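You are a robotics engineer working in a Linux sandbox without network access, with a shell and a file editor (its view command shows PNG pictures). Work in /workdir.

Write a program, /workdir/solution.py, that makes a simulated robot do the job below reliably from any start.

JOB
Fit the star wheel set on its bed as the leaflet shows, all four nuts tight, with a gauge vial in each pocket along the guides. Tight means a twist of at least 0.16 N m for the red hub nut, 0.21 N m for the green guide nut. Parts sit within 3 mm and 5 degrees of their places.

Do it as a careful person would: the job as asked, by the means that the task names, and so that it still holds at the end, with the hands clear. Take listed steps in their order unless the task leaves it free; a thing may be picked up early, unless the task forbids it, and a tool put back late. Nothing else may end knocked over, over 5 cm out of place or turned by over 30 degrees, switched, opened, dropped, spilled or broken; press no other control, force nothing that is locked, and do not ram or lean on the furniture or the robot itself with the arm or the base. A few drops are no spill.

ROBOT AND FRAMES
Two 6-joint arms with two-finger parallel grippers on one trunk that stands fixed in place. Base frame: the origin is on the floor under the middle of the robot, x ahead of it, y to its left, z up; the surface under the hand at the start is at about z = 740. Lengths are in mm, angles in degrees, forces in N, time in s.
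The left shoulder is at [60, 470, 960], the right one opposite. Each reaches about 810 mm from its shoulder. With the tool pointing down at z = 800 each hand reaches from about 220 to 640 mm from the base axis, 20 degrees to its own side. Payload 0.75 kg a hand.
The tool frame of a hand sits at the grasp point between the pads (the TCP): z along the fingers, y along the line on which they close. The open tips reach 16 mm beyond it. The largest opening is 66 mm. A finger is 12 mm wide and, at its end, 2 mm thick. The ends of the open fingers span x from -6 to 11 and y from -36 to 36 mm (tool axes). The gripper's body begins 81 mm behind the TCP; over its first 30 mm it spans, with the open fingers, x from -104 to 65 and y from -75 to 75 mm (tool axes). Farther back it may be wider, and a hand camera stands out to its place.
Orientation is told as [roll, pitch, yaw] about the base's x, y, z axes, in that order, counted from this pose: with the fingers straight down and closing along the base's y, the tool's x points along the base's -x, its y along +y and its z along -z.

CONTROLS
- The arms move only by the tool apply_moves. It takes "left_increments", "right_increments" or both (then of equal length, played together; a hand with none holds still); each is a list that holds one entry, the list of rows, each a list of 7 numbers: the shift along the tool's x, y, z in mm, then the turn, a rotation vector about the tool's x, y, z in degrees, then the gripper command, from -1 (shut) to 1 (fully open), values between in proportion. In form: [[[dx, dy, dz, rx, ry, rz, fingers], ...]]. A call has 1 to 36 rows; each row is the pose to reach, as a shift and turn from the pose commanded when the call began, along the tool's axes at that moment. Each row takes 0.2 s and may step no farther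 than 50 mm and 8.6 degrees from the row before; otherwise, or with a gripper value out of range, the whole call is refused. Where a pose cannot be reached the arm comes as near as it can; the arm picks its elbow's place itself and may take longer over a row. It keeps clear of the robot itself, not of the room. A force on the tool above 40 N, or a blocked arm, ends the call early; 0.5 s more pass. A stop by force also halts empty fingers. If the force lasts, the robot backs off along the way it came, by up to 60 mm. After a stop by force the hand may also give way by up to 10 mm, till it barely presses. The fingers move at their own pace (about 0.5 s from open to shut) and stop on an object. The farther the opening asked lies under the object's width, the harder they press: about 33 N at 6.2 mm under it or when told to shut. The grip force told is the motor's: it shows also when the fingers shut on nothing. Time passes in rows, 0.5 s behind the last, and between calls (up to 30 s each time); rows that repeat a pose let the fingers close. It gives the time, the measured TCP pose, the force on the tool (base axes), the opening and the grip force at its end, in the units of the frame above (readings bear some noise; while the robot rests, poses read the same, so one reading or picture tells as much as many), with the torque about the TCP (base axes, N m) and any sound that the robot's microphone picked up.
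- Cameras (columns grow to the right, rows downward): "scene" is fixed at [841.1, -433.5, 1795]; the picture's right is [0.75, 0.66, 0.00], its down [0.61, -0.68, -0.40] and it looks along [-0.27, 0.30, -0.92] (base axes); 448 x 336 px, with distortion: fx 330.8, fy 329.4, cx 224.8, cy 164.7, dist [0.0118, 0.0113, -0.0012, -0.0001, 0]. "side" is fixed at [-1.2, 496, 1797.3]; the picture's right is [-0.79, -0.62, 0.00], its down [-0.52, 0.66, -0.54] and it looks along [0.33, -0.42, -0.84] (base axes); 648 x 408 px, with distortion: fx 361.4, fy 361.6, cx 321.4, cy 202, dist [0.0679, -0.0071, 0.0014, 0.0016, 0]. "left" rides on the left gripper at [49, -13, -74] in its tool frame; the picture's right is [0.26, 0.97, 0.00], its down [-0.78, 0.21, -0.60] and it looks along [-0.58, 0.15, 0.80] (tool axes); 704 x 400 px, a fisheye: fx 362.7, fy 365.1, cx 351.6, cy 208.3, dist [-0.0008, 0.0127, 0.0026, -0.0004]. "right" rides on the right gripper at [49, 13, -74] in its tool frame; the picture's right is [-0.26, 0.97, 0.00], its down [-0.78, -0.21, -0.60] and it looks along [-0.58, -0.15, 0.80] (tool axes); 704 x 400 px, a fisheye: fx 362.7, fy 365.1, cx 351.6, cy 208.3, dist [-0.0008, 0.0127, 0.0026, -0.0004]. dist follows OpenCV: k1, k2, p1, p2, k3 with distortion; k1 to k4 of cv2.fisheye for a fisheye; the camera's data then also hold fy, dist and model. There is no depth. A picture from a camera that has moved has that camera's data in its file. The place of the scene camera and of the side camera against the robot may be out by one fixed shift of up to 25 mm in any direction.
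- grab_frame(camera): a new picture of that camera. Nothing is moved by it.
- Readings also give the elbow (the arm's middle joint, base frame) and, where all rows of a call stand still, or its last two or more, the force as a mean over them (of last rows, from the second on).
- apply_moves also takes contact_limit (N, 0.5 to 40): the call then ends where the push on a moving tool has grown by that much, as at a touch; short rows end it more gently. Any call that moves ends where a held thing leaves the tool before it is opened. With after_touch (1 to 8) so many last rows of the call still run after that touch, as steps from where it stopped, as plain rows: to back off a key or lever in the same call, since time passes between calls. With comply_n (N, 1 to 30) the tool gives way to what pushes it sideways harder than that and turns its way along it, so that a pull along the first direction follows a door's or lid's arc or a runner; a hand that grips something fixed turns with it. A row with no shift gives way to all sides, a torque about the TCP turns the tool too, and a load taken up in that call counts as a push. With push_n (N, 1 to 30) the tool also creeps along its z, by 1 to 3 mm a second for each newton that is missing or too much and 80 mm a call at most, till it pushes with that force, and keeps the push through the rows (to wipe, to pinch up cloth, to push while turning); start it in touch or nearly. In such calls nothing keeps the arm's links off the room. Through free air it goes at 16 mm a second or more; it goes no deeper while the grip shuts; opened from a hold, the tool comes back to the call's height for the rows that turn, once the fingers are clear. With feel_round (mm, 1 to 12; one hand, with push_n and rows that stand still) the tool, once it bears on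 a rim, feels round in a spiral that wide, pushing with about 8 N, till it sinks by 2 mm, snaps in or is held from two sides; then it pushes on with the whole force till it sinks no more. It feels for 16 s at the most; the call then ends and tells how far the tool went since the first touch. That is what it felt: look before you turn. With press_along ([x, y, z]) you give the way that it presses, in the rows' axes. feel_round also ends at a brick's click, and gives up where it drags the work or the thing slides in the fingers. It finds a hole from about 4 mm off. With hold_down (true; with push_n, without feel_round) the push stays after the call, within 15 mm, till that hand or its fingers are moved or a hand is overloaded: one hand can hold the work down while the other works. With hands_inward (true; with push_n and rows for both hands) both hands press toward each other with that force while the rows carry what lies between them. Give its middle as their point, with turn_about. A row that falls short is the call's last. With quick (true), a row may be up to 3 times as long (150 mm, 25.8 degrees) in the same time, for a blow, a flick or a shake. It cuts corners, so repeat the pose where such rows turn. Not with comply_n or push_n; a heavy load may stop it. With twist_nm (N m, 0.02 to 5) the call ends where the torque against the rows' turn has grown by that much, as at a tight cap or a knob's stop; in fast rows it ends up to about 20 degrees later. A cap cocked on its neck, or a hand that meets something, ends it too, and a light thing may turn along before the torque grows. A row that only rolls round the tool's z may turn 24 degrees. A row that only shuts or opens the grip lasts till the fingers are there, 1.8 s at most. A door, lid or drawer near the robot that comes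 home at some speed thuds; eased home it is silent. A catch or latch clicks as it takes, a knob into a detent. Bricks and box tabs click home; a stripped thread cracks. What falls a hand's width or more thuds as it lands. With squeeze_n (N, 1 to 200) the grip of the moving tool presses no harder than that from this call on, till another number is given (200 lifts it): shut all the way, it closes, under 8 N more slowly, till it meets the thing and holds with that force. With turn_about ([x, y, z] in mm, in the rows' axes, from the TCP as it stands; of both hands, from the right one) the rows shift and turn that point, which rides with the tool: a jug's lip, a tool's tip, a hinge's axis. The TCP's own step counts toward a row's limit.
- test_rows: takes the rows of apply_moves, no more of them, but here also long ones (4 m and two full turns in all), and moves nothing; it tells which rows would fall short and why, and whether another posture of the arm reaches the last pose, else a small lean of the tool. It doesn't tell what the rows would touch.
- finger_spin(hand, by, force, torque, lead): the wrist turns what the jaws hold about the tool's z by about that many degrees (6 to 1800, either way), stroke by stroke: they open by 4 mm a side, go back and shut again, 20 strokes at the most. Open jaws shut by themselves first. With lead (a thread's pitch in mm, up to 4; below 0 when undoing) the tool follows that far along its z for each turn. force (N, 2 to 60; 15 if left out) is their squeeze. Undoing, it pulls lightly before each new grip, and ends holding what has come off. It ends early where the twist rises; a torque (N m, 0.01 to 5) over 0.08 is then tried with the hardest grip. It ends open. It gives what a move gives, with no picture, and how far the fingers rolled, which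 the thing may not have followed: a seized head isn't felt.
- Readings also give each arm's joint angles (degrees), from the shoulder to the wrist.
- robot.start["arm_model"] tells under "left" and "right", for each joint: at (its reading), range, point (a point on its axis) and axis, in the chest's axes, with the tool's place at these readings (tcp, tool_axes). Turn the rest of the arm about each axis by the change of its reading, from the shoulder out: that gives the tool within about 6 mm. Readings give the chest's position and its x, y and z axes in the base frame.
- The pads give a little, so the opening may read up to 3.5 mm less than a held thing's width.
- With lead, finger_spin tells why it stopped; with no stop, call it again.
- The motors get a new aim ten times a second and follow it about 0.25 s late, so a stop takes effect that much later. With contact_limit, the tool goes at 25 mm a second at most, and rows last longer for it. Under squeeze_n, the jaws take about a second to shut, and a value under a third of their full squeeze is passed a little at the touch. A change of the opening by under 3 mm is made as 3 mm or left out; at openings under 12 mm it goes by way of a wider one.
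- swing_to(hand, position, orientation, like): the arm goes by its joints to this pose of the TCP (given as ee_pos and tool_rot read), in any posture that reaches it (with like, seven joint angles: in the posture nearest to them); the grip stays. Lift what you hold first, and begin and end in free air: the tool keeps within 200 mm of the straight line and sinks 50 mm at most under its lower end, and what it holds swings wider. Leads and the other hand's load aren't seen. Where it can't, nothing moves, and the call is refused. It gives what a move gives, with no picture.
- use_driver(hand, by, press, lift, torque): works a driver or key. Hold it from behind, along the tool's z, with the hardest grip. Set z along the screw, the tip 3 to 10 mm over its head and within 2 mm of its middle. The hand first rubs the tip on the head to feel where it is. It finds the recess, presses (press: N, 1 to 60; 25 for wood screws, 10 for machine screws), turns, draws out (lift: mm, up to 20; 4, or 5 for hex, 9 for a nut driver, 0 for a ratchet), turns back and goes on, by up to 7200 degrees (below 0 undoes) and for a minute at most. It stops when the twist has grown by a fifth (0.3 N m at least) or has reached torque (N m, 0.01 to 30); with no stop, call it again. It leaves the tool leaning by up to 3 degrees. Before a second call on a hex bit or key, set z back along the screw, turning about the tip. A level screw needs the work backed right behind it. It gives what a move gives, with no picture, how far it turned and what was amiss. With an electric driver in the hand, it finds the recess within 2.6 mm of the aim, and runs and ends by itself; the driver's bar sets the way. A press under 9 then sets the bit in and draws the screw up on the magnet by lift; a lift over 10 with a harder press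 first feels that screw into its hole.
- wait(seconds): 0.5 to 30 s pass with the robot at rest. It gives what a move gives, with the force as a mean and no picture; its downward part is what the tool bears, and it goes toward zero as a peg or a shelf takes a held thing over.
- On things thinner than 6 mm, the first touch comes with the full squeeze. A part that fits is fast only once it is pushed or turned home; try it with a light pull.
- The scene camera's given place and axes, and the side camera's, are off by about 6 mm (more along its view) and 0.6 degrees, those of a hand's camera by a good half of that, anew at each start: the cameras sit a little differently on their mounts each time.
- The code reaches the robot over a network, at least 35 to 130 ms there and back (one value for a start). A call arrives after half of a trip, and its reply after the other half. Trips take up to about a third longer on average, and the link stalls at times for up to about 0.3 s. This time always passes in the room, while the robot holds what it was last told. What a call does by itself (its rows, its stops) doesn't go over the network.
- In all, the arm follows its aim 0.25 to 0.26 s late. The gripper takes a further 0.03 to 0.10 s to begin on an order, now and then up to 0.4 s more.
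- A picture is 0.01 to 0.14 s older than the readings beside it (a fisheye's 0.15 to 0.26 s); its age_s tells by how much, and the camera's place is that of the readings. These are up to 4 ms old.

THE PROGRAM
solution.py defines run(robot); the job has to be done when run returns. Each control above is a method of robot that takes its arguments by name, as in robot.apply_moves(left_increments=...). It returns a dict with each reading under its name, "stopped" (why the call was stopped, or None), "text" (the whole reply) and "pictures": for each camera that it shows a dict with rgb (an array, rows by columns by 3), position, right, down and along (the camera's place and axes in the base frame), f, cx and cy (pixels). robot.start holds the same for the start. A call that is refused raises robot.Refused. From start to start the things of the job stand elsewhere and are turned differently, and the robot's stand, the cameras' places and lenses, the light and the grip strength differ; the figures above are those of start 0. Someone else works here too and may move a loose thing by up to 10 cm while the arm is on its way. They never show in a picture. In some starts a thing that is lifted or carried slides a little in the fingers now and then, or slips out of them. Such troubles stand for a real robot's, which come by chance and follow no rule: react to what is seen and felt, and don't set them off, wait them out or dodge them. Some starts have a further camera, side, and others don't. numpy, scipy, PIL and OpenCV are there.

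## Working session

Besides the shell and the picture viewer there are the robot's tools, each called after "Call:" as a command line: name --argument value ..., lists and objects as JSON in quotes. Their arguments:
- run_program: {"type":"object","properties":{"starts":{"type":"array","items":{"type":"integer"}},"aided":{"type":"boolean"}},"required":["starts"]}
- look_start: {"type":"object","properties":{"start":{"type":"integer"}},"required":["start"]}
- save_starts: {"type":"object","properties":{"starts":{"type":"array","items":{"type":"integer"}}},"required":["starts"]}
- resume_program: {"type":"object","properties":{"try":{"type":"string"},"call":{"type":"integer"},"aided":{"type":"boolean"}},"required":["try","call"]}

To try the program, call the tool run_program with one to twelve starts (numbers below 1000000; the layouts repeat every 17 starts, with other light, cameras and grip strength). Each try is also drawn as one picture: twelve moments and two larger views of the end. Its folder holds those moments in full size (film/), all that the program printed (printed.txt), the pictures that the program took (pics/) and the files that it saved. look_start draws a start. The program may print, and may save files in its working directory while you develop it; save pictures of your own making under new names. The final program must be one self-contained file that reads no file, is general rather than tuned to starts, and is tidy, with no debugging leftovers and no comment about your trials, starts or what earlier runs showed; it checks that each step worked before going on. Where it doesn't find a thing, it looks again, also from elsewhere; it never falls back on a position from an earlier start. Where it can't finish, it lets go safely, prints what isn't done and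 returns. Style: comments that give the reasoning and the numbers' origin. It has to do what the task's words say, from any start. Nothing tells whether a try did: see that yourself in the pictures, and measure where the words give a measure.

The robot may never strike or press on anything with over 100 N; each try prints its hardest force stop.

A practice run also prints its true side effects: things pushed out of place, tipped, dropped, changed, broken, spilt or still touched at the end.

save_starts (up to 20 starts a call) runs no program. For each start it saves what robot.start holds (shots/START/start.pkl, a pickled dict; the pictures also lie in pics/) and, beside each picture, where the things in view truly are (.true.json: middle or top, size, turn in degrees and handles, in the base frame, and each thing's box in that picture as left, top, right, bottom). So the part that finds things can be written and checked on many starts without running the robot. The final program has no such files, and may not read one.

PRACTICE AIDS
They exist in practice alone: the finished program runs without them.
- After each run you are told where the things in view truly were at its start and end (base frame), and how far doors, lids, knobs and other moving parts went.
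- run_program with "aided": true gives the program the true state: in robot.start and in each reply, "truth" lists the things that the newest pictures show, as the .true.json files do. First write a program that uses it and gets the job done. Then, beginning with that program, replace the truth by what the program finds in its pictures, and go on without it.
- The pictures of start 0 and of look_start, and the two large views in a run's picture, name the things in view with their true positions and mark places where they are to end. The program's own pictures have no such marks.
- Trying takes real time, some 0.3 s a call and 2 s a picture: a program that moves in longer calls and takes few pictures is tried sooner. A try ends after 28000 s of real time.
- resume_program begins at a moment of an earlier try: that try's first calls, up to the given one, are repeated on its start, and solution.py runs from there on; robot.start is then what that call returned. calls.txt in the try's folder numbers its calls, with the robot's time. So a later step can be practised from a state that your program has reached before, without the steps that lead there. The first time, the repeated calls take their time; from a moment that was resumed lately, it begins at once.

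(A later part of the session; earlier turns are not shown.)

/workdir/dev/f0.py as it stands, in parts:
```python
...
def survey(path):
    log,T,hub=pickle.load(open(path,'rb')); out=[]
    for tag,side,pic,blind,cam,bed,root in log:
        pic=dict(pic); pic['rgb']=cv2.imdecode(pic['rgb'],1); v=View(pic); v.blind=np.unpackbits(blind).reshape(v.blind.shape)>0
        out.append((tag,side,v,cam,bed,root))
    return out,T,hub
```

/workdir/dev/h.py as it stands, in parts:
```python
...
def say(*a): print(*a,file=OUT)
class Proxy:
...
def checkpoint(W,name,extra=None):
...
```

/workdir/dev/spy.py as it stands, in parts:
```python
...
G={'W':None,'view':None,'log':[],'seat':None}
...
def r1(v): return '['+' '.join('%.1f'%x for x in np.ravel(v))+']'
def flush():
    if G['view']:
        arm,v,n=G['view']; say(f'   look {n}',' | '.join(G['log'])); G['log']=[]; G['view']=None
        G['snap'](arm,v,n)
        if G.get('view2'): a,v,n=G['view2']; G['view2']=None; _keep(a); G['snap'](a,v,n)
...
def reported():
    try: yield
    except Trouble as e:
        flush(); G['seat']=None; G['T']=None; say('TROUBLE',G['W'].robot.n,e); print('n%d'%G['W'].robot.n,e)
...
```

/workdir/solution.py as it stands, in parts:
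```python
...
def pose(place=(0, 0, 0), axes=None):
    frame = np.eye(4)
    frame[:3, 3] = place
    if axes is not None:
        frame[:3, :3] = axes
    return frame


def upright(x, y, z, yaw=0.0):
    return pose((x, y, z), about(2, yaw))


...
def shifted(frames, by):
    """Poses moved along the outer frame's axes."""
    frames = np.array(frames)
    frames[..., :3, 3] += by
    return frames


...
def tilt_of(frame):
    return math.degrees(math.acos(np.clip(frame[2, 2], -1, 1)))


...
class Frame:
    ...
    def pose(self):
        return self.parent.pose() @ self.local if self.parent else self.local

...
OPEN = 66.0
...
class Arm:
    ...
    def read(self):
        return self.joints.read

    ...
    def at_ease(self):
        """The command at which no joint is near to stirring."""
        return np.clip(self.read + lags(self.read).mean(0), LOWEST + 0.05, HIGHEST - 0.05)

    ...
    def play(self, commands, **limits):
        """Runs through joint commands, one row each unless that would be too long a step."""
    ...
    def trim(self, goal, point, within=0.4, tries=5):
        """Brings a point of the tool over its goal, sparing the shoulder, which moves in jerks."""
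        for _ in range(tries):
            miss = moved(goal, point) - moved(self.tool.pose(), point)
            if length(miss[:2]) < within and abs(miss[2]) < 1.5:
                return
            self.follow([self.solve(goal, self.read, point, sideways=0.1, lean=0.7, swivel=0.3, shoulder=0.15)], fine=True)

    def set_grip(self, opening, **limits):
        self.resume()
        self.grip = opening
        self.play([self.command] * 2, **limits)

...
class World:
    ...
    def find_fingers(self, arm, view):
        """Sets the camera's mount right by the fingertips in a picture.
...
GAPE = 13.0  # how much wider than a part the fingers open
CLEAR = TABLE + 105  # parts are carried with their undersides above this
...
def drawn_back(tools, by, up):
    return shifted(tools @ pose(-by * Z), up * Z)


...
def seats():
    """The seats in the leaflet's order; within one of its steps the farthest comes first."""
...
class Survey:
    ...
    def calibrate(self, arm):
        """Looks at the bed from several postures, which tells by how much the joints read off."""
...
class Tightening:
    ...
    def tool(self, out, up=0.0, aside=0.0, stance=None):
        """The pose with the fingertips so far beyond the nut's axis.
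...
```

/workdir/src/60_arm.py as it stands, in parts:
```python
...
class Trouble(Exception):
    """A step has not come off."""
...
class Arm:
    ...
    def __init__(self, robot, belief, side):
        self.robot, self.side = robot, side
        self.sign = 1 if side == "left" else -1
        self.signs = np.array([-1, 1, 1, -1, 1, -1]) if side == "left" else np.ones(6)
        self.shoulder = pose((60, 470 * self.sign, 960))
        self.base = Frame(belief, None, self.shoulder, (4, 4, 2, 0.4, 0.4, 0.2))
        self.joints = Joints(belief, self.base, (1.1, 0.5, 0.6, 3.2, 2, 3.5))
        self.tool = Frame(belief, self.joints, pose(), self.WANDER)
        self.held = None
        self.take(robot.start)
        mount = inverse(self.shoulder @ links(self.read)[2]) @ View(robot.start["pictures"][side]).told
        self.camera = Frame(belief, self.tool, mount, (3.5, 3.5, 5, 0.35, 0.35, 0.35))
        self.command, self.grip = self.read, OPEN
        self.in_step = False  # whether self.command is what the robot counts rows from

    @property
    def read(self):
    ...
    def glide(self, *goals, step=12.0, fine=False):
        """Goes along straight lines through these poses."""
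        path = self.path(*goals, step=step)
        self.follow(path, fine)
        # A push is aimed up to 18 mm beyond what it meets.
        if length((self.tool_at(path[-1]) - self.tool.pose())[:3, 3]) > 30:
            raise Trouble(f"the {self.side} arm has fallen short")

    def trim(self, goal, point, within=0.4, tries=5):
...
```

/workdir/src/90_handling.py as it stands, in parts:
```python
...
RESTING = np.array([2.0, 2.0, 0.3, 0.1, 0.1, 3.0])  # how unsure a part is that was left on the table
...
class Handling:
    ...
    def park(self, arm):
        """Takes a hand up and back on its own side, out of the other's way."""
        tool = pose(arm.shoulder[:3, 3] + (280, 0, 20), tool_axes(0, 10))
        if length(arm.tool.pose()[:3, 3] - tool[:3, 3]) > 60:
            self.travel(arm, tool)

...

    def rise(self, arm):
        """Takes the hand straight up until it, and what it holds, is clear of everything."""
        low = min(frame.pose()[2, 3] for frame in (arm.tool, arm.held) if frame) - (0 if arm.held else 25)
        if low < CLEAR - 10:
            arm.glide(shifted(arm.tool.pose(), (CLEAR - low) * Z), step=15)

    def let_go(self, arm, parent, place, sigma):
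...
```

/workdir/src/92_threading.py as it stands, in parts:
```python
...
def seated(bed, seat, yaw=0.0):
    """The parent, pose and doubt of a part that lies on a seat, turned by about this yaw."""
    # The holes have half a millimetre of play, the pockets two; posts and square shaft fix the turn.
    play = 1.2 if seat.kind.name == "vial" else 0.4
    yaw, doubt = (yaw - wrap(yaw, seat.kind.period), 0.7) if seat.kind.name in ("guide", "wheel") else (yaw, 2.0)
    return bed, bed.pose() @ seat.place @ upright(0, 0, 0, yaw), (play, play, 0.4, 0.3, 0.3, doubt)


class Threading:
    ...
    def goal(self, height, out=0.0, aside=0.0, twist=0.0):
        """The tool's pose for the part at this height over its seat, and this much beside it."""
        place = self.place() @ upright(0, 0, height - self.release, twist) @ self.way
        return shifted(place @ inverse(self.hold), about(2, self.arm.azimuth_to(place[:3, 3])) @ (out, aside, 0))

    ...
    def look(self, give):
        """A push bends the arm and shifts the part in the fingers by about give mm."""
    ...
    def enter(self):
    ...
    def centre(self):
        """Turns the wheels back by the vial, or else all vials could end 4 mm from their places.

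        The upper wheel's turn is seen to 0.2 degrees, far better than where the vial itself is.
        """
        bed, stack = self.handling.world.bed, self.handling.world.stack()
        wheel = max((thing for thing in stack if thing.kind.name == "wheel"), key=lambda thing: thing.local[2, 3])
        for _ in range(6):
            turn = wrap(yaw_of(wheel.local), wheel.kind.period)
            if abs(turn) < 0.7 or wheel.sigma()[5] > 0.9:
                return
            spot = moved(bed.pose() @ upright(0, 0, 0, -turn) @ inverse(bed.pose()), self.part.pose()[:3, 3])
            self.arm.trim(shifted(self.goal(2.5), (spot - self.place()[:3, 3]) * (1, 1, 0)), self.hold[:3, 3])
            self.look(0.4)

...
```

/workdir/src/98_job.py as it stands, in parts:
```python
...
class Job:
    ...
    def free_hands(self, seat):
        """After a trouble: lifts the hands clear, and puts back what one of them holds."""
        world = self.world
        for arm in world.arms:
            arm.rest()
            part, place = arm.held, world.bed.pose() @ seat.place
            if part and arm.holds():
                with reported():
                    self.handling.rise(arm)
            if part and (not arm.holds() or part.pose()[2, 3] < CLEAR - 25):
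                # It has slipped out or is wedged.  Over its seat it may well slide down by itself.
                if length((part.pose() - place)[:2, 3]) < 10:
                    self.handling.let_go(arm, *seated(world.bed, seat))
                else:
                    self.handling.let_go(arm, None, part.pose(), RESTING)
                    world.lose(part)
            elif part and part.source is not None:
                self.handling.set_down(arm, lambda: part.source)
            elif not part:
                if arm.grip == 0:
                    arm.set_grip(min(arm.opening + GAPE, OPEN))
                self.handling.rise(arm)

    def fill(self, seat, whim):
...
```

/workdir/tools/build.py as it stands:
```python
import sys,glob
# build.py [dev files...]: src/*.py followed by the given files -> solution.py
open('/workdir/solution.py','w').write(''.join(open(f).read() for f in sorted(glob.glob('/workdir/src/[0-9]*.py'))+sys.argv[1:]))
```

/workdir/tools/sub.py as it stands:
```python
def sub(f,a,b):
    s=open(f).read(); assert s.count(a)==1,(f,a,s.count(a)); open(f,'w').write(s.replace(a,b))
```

```bash
cd /workdir && cat > /tmp/ed.py <<'EOF'
from sub import sub
sub('src/92_threading.py', '''            self.arm.trim(shifted(self.goal(2.5), (spot - self.place()[:3, 3]) * (1, 1, 0)), self.hold[:3, 3])
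''', '''            # The vial is kept off the plate, and the hand has room only down to where it is to let go.
            self.arm.trim(shifted(self.goal(max(self.release, 2.5)), (spot - self.place()[:3, 3]) * (1, 1, 0)), self.hold[:3, 3])
''')
sub('src/90_handling.py', '''    def rise(self, arm):
        """Takes the hand straight up until it, and what it holds, is clear of everything."""
        low = min(frame.pose()[2, 3] for frame in (arm.tool, arm.held) if frame) - (0 if arm.held else 25)
        if low < CLEAR - 10:
            arm.glide(shifted(arm.tool.pose(), (CLEAR - low) * Z), step=15)
''', '''    def depth(self, arm):
        """How far a hand has to rise for it, and what it holds, to be clear of everything."""
        return CLEAR - min(frame.pose()[2, 3] for frame in (arm.tool, arm.held) if frame) + (0 if arm.held else 25)

    def rise(self, arm):
        if self.depth(arm) > 10:
            arm.glide(shifted(arm.tool.pose(), self.depth(arm) * Z), step=15)

    def get_clear(self, arm):
        """Lifts an empty hand.  If it has caught on something, it eases off, opens wider and draws back."""
        with reported():
            self.rise(arm)
        if self.depth(arm) > 18:
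            arm.play([arm.at_ease()] if arm.in_step else [])
            arm.set_grip(min(arm.opening + GAPE, OPEN))
            arm.glide(drawn_back(arm.tool.pose(), 30, -8), step=5)
            self.rise(arm)
''')
sub('src/98_job.py', '''                    arm.set_grip(min(arm.opening + GAPE, OPEN))
                self.handling.rise(arm)
''', '''                    arm.set_grip(min(arm.opening + GAPE, OPEN))
                self.handling.get_clear(arm)
''')
EOF
PYTHONPATH=tools python /tmp/ed.py
cat > dev/z2.py <<'EOF'

def _st(tag,arm): say(tag,'n',arm.robot.n,'tool',r1(arm.tool.pose()[:3,3]),'lean %.1f'%(180-tilt_of(arm.tool.pose())),'depth %.1f'%Handling.depth(None,arm),'f',r1(arm.force),'w',arm.opening,'lag',r1(arm.command-arm.read))
@guarded
def run(robot):
    P=Proxy(robot,1368)
    st=dict(robot.start); st['pictures']={s:P.grab_frame(camera=s)['pictures'][s] for s in ('left','right')}
    P.start=st
    J=Job(P); W=J.world; G['W']=W
    L=W.arms[0]; L.grip=32.6
    W.enter(W.bed,None,upright(614.4,30.2,752),(1,1,.5,.05,.05,.3))
    S=seats(); yaws={8:175+30,9:-61+30,10:-75+30,11:130,7:-1}
    for k,s in enumerate(S[:14]):
        part=next(p for p in W.missing if p.kind is s.kind)
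        par,place,sig=seated(W.bed,s,yaws.get(k,0))
        W.enter(part,par,shifted(place,-7.5*Z*('nut' in s.name)),sig); part.seat=s if k<13 else None
    for xy in ((374,325),(537,-175)): W.enter(W.missing[0],None,upright(*xy,740),RESTING)
    W.area=np.array([[[340,-390]],[[720,-390]],[[720,390]],[[340,390]]],np.float32)
    _st('begin',L)
    g=Arm.glide
    def glide(s,*a,**k):
        try: g(s,*a,**k)
        finally: _st('glide',s)
    Arm.glide=glide
    for k in range(4):
        try: J.free_hands(S[13]); say('free'); break
        except Trouble as t: say('TROUBLE',t)
    Arm.glide=g
    J.handling.park(L); L.set_grip(OPEN)
    for arm in W.arms: W.find_fingers(arm,arm.look())
    for arm in W.arms: say('calibrated',J.survey.calibrate(arm))
    checkpoint(W,'cal')
    J.left=S[13:]; J.get_bearings=lambda:True
    J.run(); flush()
EOF
python tools/build.py dev/h.py dev/spy.py dev/z2.py && python -c "import ast;ast.parse(open('solution.py').read())"; sed -n 80,140p dev/spy.py | cut -c1-220
```

```text
        t=s.robot.last.get('text','')
        if 'out of reach' in t or 'short' in t: say('  SHORT',s.robot.n,[l for l in t.split('\n') if 'reach' in l or 'short' in l])
        if G.get('moves') is not None: pickle.dump((s.robot.n,s.side,before,s.read,s.command,s.held and s.held.kind.name,s.force,s.torque,s.opening,G['seat'] is not None),G['moves']); G['moves'].flush()
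Arm._call=_call
G['moves']=open('moves.pkl','wb'); G['fits']=open('fits.pkl','wb')
def tr(W,p):
    t=tnear(W,p); return (t[1][0],t[2]) if t else (0,0)
def w2(T):
    arm=T.arm; a=azimuth_of(arm.tool.pose()); y=tr(T.world,T.nut)[1]
    return f"{r1(T.offset())} a{wrap(a-T.azimuth):.0f} ph{wrap(y-a,60):.0f} y{y:.0f} w{arm.opening} f{(about(2,-a)@arm.force)[0]:.0f} q{arm.read[1]:.1f},{arm.read[3]:.0f},{arm.read[4]:.0f}"
def _tlook(s,r,tool):
    G['log']=[x for x in G['log'] if 'N ' in x and float(x.split()[1])<.6][-1:]; x=' '.join(G['log']); G['log']=[]
    if s.offset()[2]>30: G['snap'](*G['view'])
    G['view']=None; b=tr(s.world,s.nut); say(f'  L{int(s.offset()[2]>30)} n{s.world.robot.n} t{s.world.robot.t:.0f} {b} h {s.height():.1f} ye {wrap(yaw_of(s.nut.pose())-b[1]-30,60):.0f} {r1(s.offset())} {x}')
_wrap(Tightening,'look',None,_tlook)
_wrap(Tightening,'take_stance',None,lambda s,r,*a:say(f'TIGHT n{s.world.robot.n} {s.nut.kind.name} {s.arm.side} stance',s.stance,r1(s.arm.reading_for(s.tool(s.stance[0]))),tr(s.world,s.nut)))
_wrap(Tightening,'embrace',None,lambda s,r,g:say('  EMB',w2(s)))
_wrap(Tightening,'twist',None,lambda s,r,*a:say('     sound',r))
_wrap(Arm,'follow',None,lambda s,r,*p,**k:G.get("hard") and abs(s.command-s.read)[0]>2 and say('     press',w2(G['T']),'F',r1(about(2,-G['T'].azimuth)@s.force),'lag %.1f'%(s.command-s.read)[0]))
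_wrap(Tightening,'run',lambda s:G.update(T=s,y0=tr(s.world,s.nut)[1]),lambda s,r:(G.update(T=None),say(f'  TIGHTENED t{s.world.robot.t:.0f} {s.nut.kind.name} short of stop {wrap(tr(s.world,s.nut)[1]-G["y0"]):.0f}')))
_wrap(Arm,'set_grip',lambda s,o,**k:G.get('T') and s.grip==0 and say('     end',w2(G['T'])),lambda s,r,o,**k:G.get('T') and o==0 and say('     shut',w2(G['T'])))

@contextmanager
def reported():
    try: yield
    except Trouble as e:
        flush(); G['seat']=None; G['T']=None; say('TROUBLE',G['W'].robot.n,e); print('n%d'%G['W'].robot.n,e)
_wrap(World,'lose',lambda s,t:t.kind.name!='collar' and G['log'].append('LOSE '+t.kind.name) if not G.get('spot') else None)
def _spotted(s,r,arm,view):
    G['spot']=False; new=[t for t in s.world.things if t not in G['had']]
    G['log']=G['log'][:G['nlog']]+[f'NEW {t.kind.name} {r1(t.pose()[:2,3])} {yaw_of(t.pose()):.0f} T{tilt_of(t.pose()):.0f} mid {r1(moved(t.pose(),t.kind.height/2*Z))} {tnear(s.world,t)}' for t in new]; _keep(arm)
_wrap(Survey,'spot',lambda s,a,v:G.update(spot=True,had=list(s.world.things),nlog=len(G['log'])),_spotted)
_wrap(Job,'get_bearings',None,lambda s,r:(flush(),say('BEARINGS t%.0f'%s.world.robot.t,len(s.world.things),r1(s.world.bed.pose()[:3,3]),'%.1f'%yaw_of(s.world.bed.pose()),[r1(a.joints.offsets) for a in s.world.arms]),chec
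_wrap(Job,'inspect',None,lambda s,r,p,seat,h:(flush(),say('  INSPECT',r1(gap(p.local,seat.place)[:5]))))
_wrap(Job,'check_seat',None,lambda s,r,p,seat:(flush(),say('  SEATED t%.0f'%s.world.robot.t,seat.name,tnear(s.world,p)),'nut' in seat.name and checkpoint(s.world,'on%d'%[x.name for x in seats()].index(seat.name))))
_wrap(Job,'complete',None,lambda s,r,seat:r and checkpoint(s.world,'s%d'%(1+[x.name for x in seats()].index(seat.name))))
_wrap(Job,'review',None,lambda s,r:(flush(),say('REVIEW',[x.name for x in r])))
```

Call:
resume_program --try "runs/060_start227" --call 1368 --aided true

```text
start 227: the program ran to its end; ended at 4004 s after 961 calls; force stops 0; side effects: none; picture: runs/061_start227/film.png
truly, at the start (base frame, mm): shaft collar middle [370.0, -289.0, 746.0], turned -149.0 degrees; star wheel middle [693.0, -203.0, 751.0], turned -72.0 degrees; curved guide middle [586.0, 295.0, 745.0], turned -90.0 degrees; star wheel middle [637.0, -389.0, 751.0], turned -40.0 degrees; curved guide middle [708.0, 270.0, 745.0], turned -92.0 degrees; post spacer middle [516.0, -120.0, 746.0], turned 58.0 degrees; post spacer middle [351.0, -86.0, 746.0], turned 105.0 degrees; post spacer middle [576.0, -230.0, 746.0], turned 11.0 degrees; gauge vial middle [374.0, 325.0, 771.0], turned -131.0 degrees; gauge vial middle [537.0, -175.0, 771.0], turned -12.0 degrees; gauge vial middle [449.0, -28.0, 771.0], turned 39.0 degrees; gauge vial middle [373.0, 113.0, 771.0], turned -22.0 degrees; red hub nut middle [502.0, -270.0, 753.0], turned 71.0 degrees; green guide nut middle [393.0, 380.0, 753.0], turned 72.0 degrees; green guide nut middle [442.0, 286.0, 753.0], turned 28.0 degrees; green guide nut middle [426.0, 98.0, 753.0],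 turned 152.0 degrees
truly, at the end (base frame, mm): shaft collar middle [613.0, 30.0, 758.0], turned 178.0 degrees; star wheel middle [614.0, 30.0, 797.0], turned -87.0 degrees; curved guide middle [656.0, 29.0, 791.0], turned -90.0 degrees; star wheel middle [614.0, 30.0, 775.0], turned 3.0 degrees; curved guide middle [657.0, 29.0, 769.0], turned -90.0 degrees; post spacer middle [615.0, 117.0, 780.0], turned 82.0 degrees; post spacer middle [702.0, 30.0, 780.0], turned 153.0 degrees; post spacer middle [614.0, -57.0, 780.0], turned 4.0 degrees; gauge vial middle [369.0, 274.0, 771.0], turned -124.0 degrees; gauge vial middle [457.0, -235.0, 771.0], turned -9.0 degrees; gauge vial middle [666.0, 54.0, 783.0], turned 99.0 degrees; gauge vial middle [670.0, 11.0, 783.0], turned 4.0 degrees; red hub nut middle [614.0, 30.0, 822.0], turned 100.0 degrees; green guide nut middle [614.0, -58.0, 809.0], turned -74.0 degrees; green guide nut middle [614.0, 117.0, 809.0], turned -61.0 degrees; green guide nut middle [702.0, 30.0, 809.0], turned 175.0 degrees
n1434 the vial at -22.5 degrees is not seen on its seat
n1482 the right arm has fallen short
n1589 the vial at -22.5 degrees does not go on
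n1694 the vial at -22.5 degrees does not go on
n1783 the vial at -22.5 degrees has shifted in the fingers
n1891 the vial at -22.5 degrees does not go on
n1996 the vial at -22.5 degrees has shifted in the fingers
n2103 the vial at -22.5 degrees does not go on
n2212 the vial at -22.5 degrees does not go on
n2318 the vial at -22.5 degrees does not go on
not done: the vial at -22.5 degrees, the vial at 67.5 degrees, the vial at -67.5 degrees
```

```bash
cd /workdir && cp old/src_only_060.py solution.py && grep -v -E "^\s+(n[0-9]+|>|look)" runs/061_start227/out.txt | cut -c1-190 | head -50; grep -E "look 14(2|3|4|5)" runs/061_start227/out.txt | cut -c1-330 | head -14
```

```text
begin n 1370 tool [672.7 35.1 824.5] lean 64.7 depth 45.5 f [10.1 -13.2 -13.4] w 33.4 lag [0.0 0.0 0.0 0.0 0.0 0.0]
glide n 1373 tool [673.1 37.0 867.6] lean 64.5 depth 2.4 f [2.1 -2.9 -2.1] w 32.4 lag [0.1 -3.6 0.2 0.0 -0.0 -0.1]
free
calibrated True
calibrated True
checkpoint cal 1412
  INSPECT [-0.0 0.0 0.0 0.0 0.0]
  INSPECT [-0.0 0.0 0.0 0.0 0.0]
TROUBLE 1434 the vial at -22.5 degrees is not seen on its seat
TAKE n1454 t2524 vial cost 4.4 p0.8 r T0 g62 (537,-175) L62 a-2 h0 c0.0 q[37, 114, 6, -34] -> r T0 g62 (668,8) L62 a7 h17 c3.6 q[68, 39, 40, 13]
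  hold err [0.2 0.1 -0.4] [-0.0 2.4 0.3] w 18.4 truth ([537.0, -176.0, 877.0], [846.0, 908.0], -12.0, 0)
THREAD n1473 t2548 the vial at -22.5 degrees entry 44.0 r T0 g60 (668,8) L60 a7 h8 c3.1 q[70, 35, 32, 17]
TROUBLE 1482 the right arm has fallen short
TAKE n1500 t2598 vial cost 4.4 p0.8 r T0 g62 (531,-177) L62 a-2 h0 c0.0 q[37, 115, 6, -35] -> r T0 g62 (668,8) L62 a7 h17 c3.6 q[68, 39, 40, 13]
  hold err [0.9 0.1 -0.1] [-0.2 2.3 0.1] w 18.6 truth ([532.0, -180.0, 877.0], [846.0, 908.0], -11.0, 0)
THREAD n1514 t2617 the vial at -22.5 degrees entry 44.0 r T0 g60 (668,8) L60 a7 h13 c3.3 q[70, 35, 30, 17]
TROUBLE 1589 the vial at -22.5 degrees does not go on
TAKE n1605 t2776 vial cost 5.3 p2.4 r T0 g58 (514,-191) L58 a5 h0 c0.3 q[33, 120, -9, -32] -> r T0 g58 (669,9) L58 a7 h8 c2.6 q[69, 36, 28, 18]
  hold err [-0.5 0.2 -1.1] [-0.1 0.4 -0.0] w 18.4 truth ([514.0, -193.0, 877.0], [845.0, 908.0], -13.0, 0)
THREAD n1621 t2799 the vial at -22.5 degrees entry 44.0 r T0 g58 (669,9) L58 a7 h4 c2.5 q[69, 36, 28, 18]
TROUBLE 1694 the vial at -22.5 degrees does not go on
TAKE n1709 t2951 vial cost 5.8 p0.9 l T0 g58 (376,327) L58 a104 h0 c1.2 q[40, 102, 40, 85] -> l T0 g58 (669,9) L58 a7 h17 c3.7 q[67, 38, 20, 20]
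  hold err [2.0 -0.2 -0.8] [0.0 0.9 0.2] w 18.8 truth ([375.0, 325.0, 876.0], [844.0, 907.0], -131.0, 0)
THREAD n1725 t2972 the vial at -22.5 degrees entry 44.0 l T0 g57 (669,9) L57 a1 h17 c3.4 q[68, 35, 0, 21]
TROUBLE 1783 the vial at -22.5 degrees has shifted in the fingers
TAKE n1800 t3100 vial cost 5.5 p1.3 r T0 g62 (514,-192) L62 a5 h0 c0.2 q[35, 120, -8, -39] -> r T0 g62 (669,9) L62 a7 h17 c4.0 q[68, 39, 40, 13]
  hold err [1.2 -0.0 -0.3] [0.1 2.3 -0.1] w 18.4 truth ([513.0, -195.0, 877.0], [846.0, 908.0], -9.0, 0)
THREAD n1816 t3122 the vial at -22.5 degrees entry 44.0 r T0 g60 (669,9) L60 a7 h13 c3.5 q[70, 35, 30, 17]
TROUBLE 1891 the vial at -22.5 degrees does not go on
TAKE n1907 t3282 vial cost 7.3 p1.4 r T0 g62 (496,-202) L62 a23 h0 c0.5 q[35, 121, -44, -44] -> r T0 g62 (669,9) L62 a7 h17 c5.5 q[68, 39, 40, 13]
  hold err [0.9 0.0 -0.7] [-0.1 2.6 0.3] w 18.4 truth ([494.0, -206.0, 876.0], [844.0, 907.0], -18.0, 1)
THREAD n1923 t3305 the vial at -22.5 degrees entry 44.0 r T0 g59 (669,9) L59 a7 h17 c4.2 q[69, 35, 29, 18]
TROUBLE 1996 the vial at -22.5 degrees has shifted in the fingers
TAKE n2012 t3466 vial cost 5.3 p0.8 r T0 g62 (483,-228) L62 a-24 h0 c0.7 q[33, 126, 50, -47] -> r T0 g62 (669,10) L62 a7 h17 c3.9 q[68, 39, 40, 13]
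  hold err [1.0 0.1 -0.4] [-0.2 -2.1 -0.3] w 18.4 truth ([479.0, -231.0, 877.0], [846.0, 909.0], -11.0, 1)
THREAD n2028 t3488 the vial at -22.5 degrees entry 44.0 r T0 g64 (669,10) L64 a7 h17 c5.4 q[68, 41, 51, 10]
TROUBLE 2103 the vial at -22.5 degrees does not go on
TAKE n2120 t3646 vial cost 6.5 p0.9 l T0 g54 (374,300) L54 a113 h0 c1.1 q[42, 95, 33, 88] -> l T0 g54 (669,10) L54 a-2 h17 c4.5 q[70, 31, -9, 27]
  hold err [1.6 -0.1 -0.3] [-0.3 0.3 -0.1] w 18.4 truth ([371.0, 297.0, 877.0], [846.0, 908.0], -117.0, 0)
THREAD n2137 t3668 the vial at -22.5 degrees entry 44.0 l T0 g54 (669,10) L54 a1 h17 c5.6 q[71, 28, -2, 29]
TROUBLE 2212 the vial at -22.5 degrees does not go on
TAKE n2229 t3831 vial cost 7.7 p3.6 r T0 g58 (461,-231) L58 a18 h0 c0.6 q[29, 132, -34, -43] -> r T0 g58 (670,11) L58 a7 h8 c3.4 q[69, 37, 28, 18]
  hold err [0.2 0.1 -1.0] [-0.3 -1.2 0.1] w 18.6 truth ([458.0, -233.0, 878.0], [847.0, 909.0], -5.0, 1)
THREAD n2245 t3855 the vial at -22.5 degrees entry 44.0 r T0 g59 (670,11) L59 a7 h8 c3.1 q[68, 38, 32, 15]
TROUBLE 2318 the vial at -22.5 degrees does not go on
   look 1423 bed 0.67 n87 x0 [-0.2 0.2 -0.1 0.1 0.1 -0.0] | guide 0.61 n246 x5 | wheel 0.70 n125 x1 | spacer 0.78 n30 x0 | spacer 0.89 n30 x0 [-1.3 0.6 1.1 -0.0 0.0 -0.0] | guide 0.69 n422 x1 | wheel 0.76 n661 x2 | greenN 0.40 n136 x1 [3.5 -0.9 1.5 0.1 -0.0 -1.0] | greenN 0.80 n196 x0 [-0.4 -1.9 1.0 0.1 0.0 -0.3] | greenN 0.78 n
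   look 1426 bed 0.76 n159 x1 [-0.4 -0.3 0.1 -0.1 0.0 0.1] | guide 0.56 n99 x0 | wheel 0.65 n167 x3 | spacer 0.66 n18 x0 [0.7 1.6 -0.8 0.0 0.0 -0.0] | guide 0.60 n323 x1 | wheel 0.77 n682 x2 | greenN 0.42 n163 x1 [3.1 0.3 1.4 0.0 0.0 1.2] | greenN 0.88 n61 x0 [-0.3 1.4 -0.6 0.0 0.0 0.1] | greenN 0.72 n330 x1 [-0.7 -1.0 1.4 0.0 -
   look 1429 bed 0.72 n203 x1 [-0.2 -0.4 0.4 0.1 -0.0 0.1] | guide 0.82 n109 x0 | wheel 0.67 n158 x1 | guide 0.65 n303 x2 | wheel 0.71 n579 x1 [0.2 1.1 -0.6 -0.0 0.0 -0.1] | greenN 0.47 n155 x0 [-1.3 -0.7 -0.4 0.0 0.0 0.1] | greenN 0.76 n320 x1 | redN 0.81 n63 x0 | vial 0.57 n102 x0 | vial 0.27 n158 x9 [-2.8 -7.3 9.2 -0.0 0.1 -0
   look 1434 bed 0.66 n91 x1 [-0.5 0.2 -0.2 0.1 0.1 -0.0] | guide 0.59 n244 x3 | wheel 0.66 n126 x1 | spacer 0.77 n32 x0 | spacer 0.86 n32 x0 | guide 0.70 n414 x1 | wheel 0.77 n688 x2 | greenN 0.36 n133 x2 [5.1 -1.4 2.0 0.1 -0.0 -1.4] | greenN 0.79 n197 x0 [-0.4 -1.7 0.9 0.1 0.0 -0.1] | greenN 0.78 n257 x1 [-1.4 -0.9 1.1 0.0 -0.
   look 1438 LOSE vial | bed 0.82 n159 x0 [0.3 -0.0 0.2 -0.1 -0.0 0.1] | vial 0.76 n131 x0 [-0.2 -4.5 -2.8 -0.0 0.0 -0.0]
   look 1441 bed 0.69 n333 x1 [1.1 -0.6 -0.5 0.0 -0.1 0.0]
   look 1444 bed 0.76 n298 x0 [0.3 -0.5 0.0 -0.1 -0.1 -0.1] | vial 0.72 n110 x0 [1.6 -1.3 -1.9 -0.0 0.0 0.0]
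   look 1447 bed 0.81 n81 x0 [-0.4 0.2 -0.1 0.0 0.1 0.0] | vial 0.77 n101 x0 [-0.7 -0.8 -0.5 -0.0 0.0 -0.0]
   look 1451 bed 0.74 n357 x0 [0.5 -0.0 -0.5 -0.1 -0.0 -0.0] | vial 0.76 n141 x0 [2.3 -0.2 -2.7 0.0 0.0 0.0] | NEW vial [731.8 36.4] -0 T0 mid [731.8 36.4 771.0] ([666.0, 51.0, 783.0], [752.0, 814.0], 99.0, 0)
   look 1454 bed 0.89 n214 x1 [0.9 0.8 0.2 0.1 0.0 -0.1] | vial 0.77 n169 x0 [-0.5 0.3 -0.3 0.0 -0.0 -0.0]
   look 1459 vial 0.75 n185 x2 [-1.0 1.0 -0.8 0.1 -0.0 0.1]
```

```bash
cd /workdir && cat > /tmp/ed.py <<'EOF'
from sub import sub
sub('src/90_handling.py', '''it eases off, opens wider and draws back."""''', '''it opens wider and draws back."""''')
sub('src/90_handling.py', '''            arm.play([arm.at_ease()] if arm.in_step else [])
''', '')
sub('src/60_arm.py', '''> 30:
            raise Trouble(f"the {self.side} arm has fallen short")''', '''> 30:
            self.in_step = False
            raise Trouble(f"the {self.side} arm has fallen short")''')
EOF
PYTHONPATH=tools python /tmp/ed.py && python tools/build.py && python -c "
import importlib.util
s=importlib.util.spec_from_file_location('s','solution.py'); m=importlib.util.module_from_spec(s); s.loader.exec_module(m); print('ok')" && diff old/src_only_060.py solution.py; cp solution.py old/src_only_062.py
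```

```text
ok
895a896
>             self.in_step = False
1540a1542,1545
>     def depth(self, arm):
>         """How far a hand has to rise for it, and what it holds, to be clear of everything."""
>         return CLEAR - min(frame.pose()[2, 3] for frame in (arm.tool, arm.held) if frame) + (0 if arm.held else 25)
> 
1542,1545c1547,1557
<         """Takes the hand straight up until it, and what it holds, is clear of everything."""
<         low = min(frame.pose()[2, 3] for frame in (arm.tool, arm.held) if frame) - (0 if arm.held else 25)
<         if low < CLEAR - 10:
<             arm.glide(shifted(arm.tool.pose(), (CLEAR - low) * Z), step=15)
---
>         if self.depth(arm) > 10:
>             arm.glide(shifted(arm.tool.pose(), self.depth(arm) * Z), step=15)
> 
>     def get_clear(self, arm):
>         """Lifts an empty hand.  If it has caught on something, it opens wider and draws back."""
>         with reported():
>             self.rise(arm)
>         if self.depth(arm) > 18:
>             arm.set_grip(min(arm.opening + GAPE, OPEN))
>             arm.glide(drawn_back(arm.tool.pose(), 30, -8), step=5)
>             self.rise(arm)
1925c1937,1938
<             self.arm.trim(shifted(self.goal(2.5), (spot - self.place()[:3, 3]) * (1, 1, 0)), self.hold[:3, 3])
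---
>             # The vial is kept off the plate, and the hand has room only down to where it is to let go.
>             self.arm.trim(shifted(self.goal(max(self.release, 2.5)), (spot - self.place()[:3, 3]) * (1, 1, 0)), self.hold[:3, 3])
2271c2284
<                 self.handling.rise(arm)
---
>                 self.handling.get_clear(arm)
```

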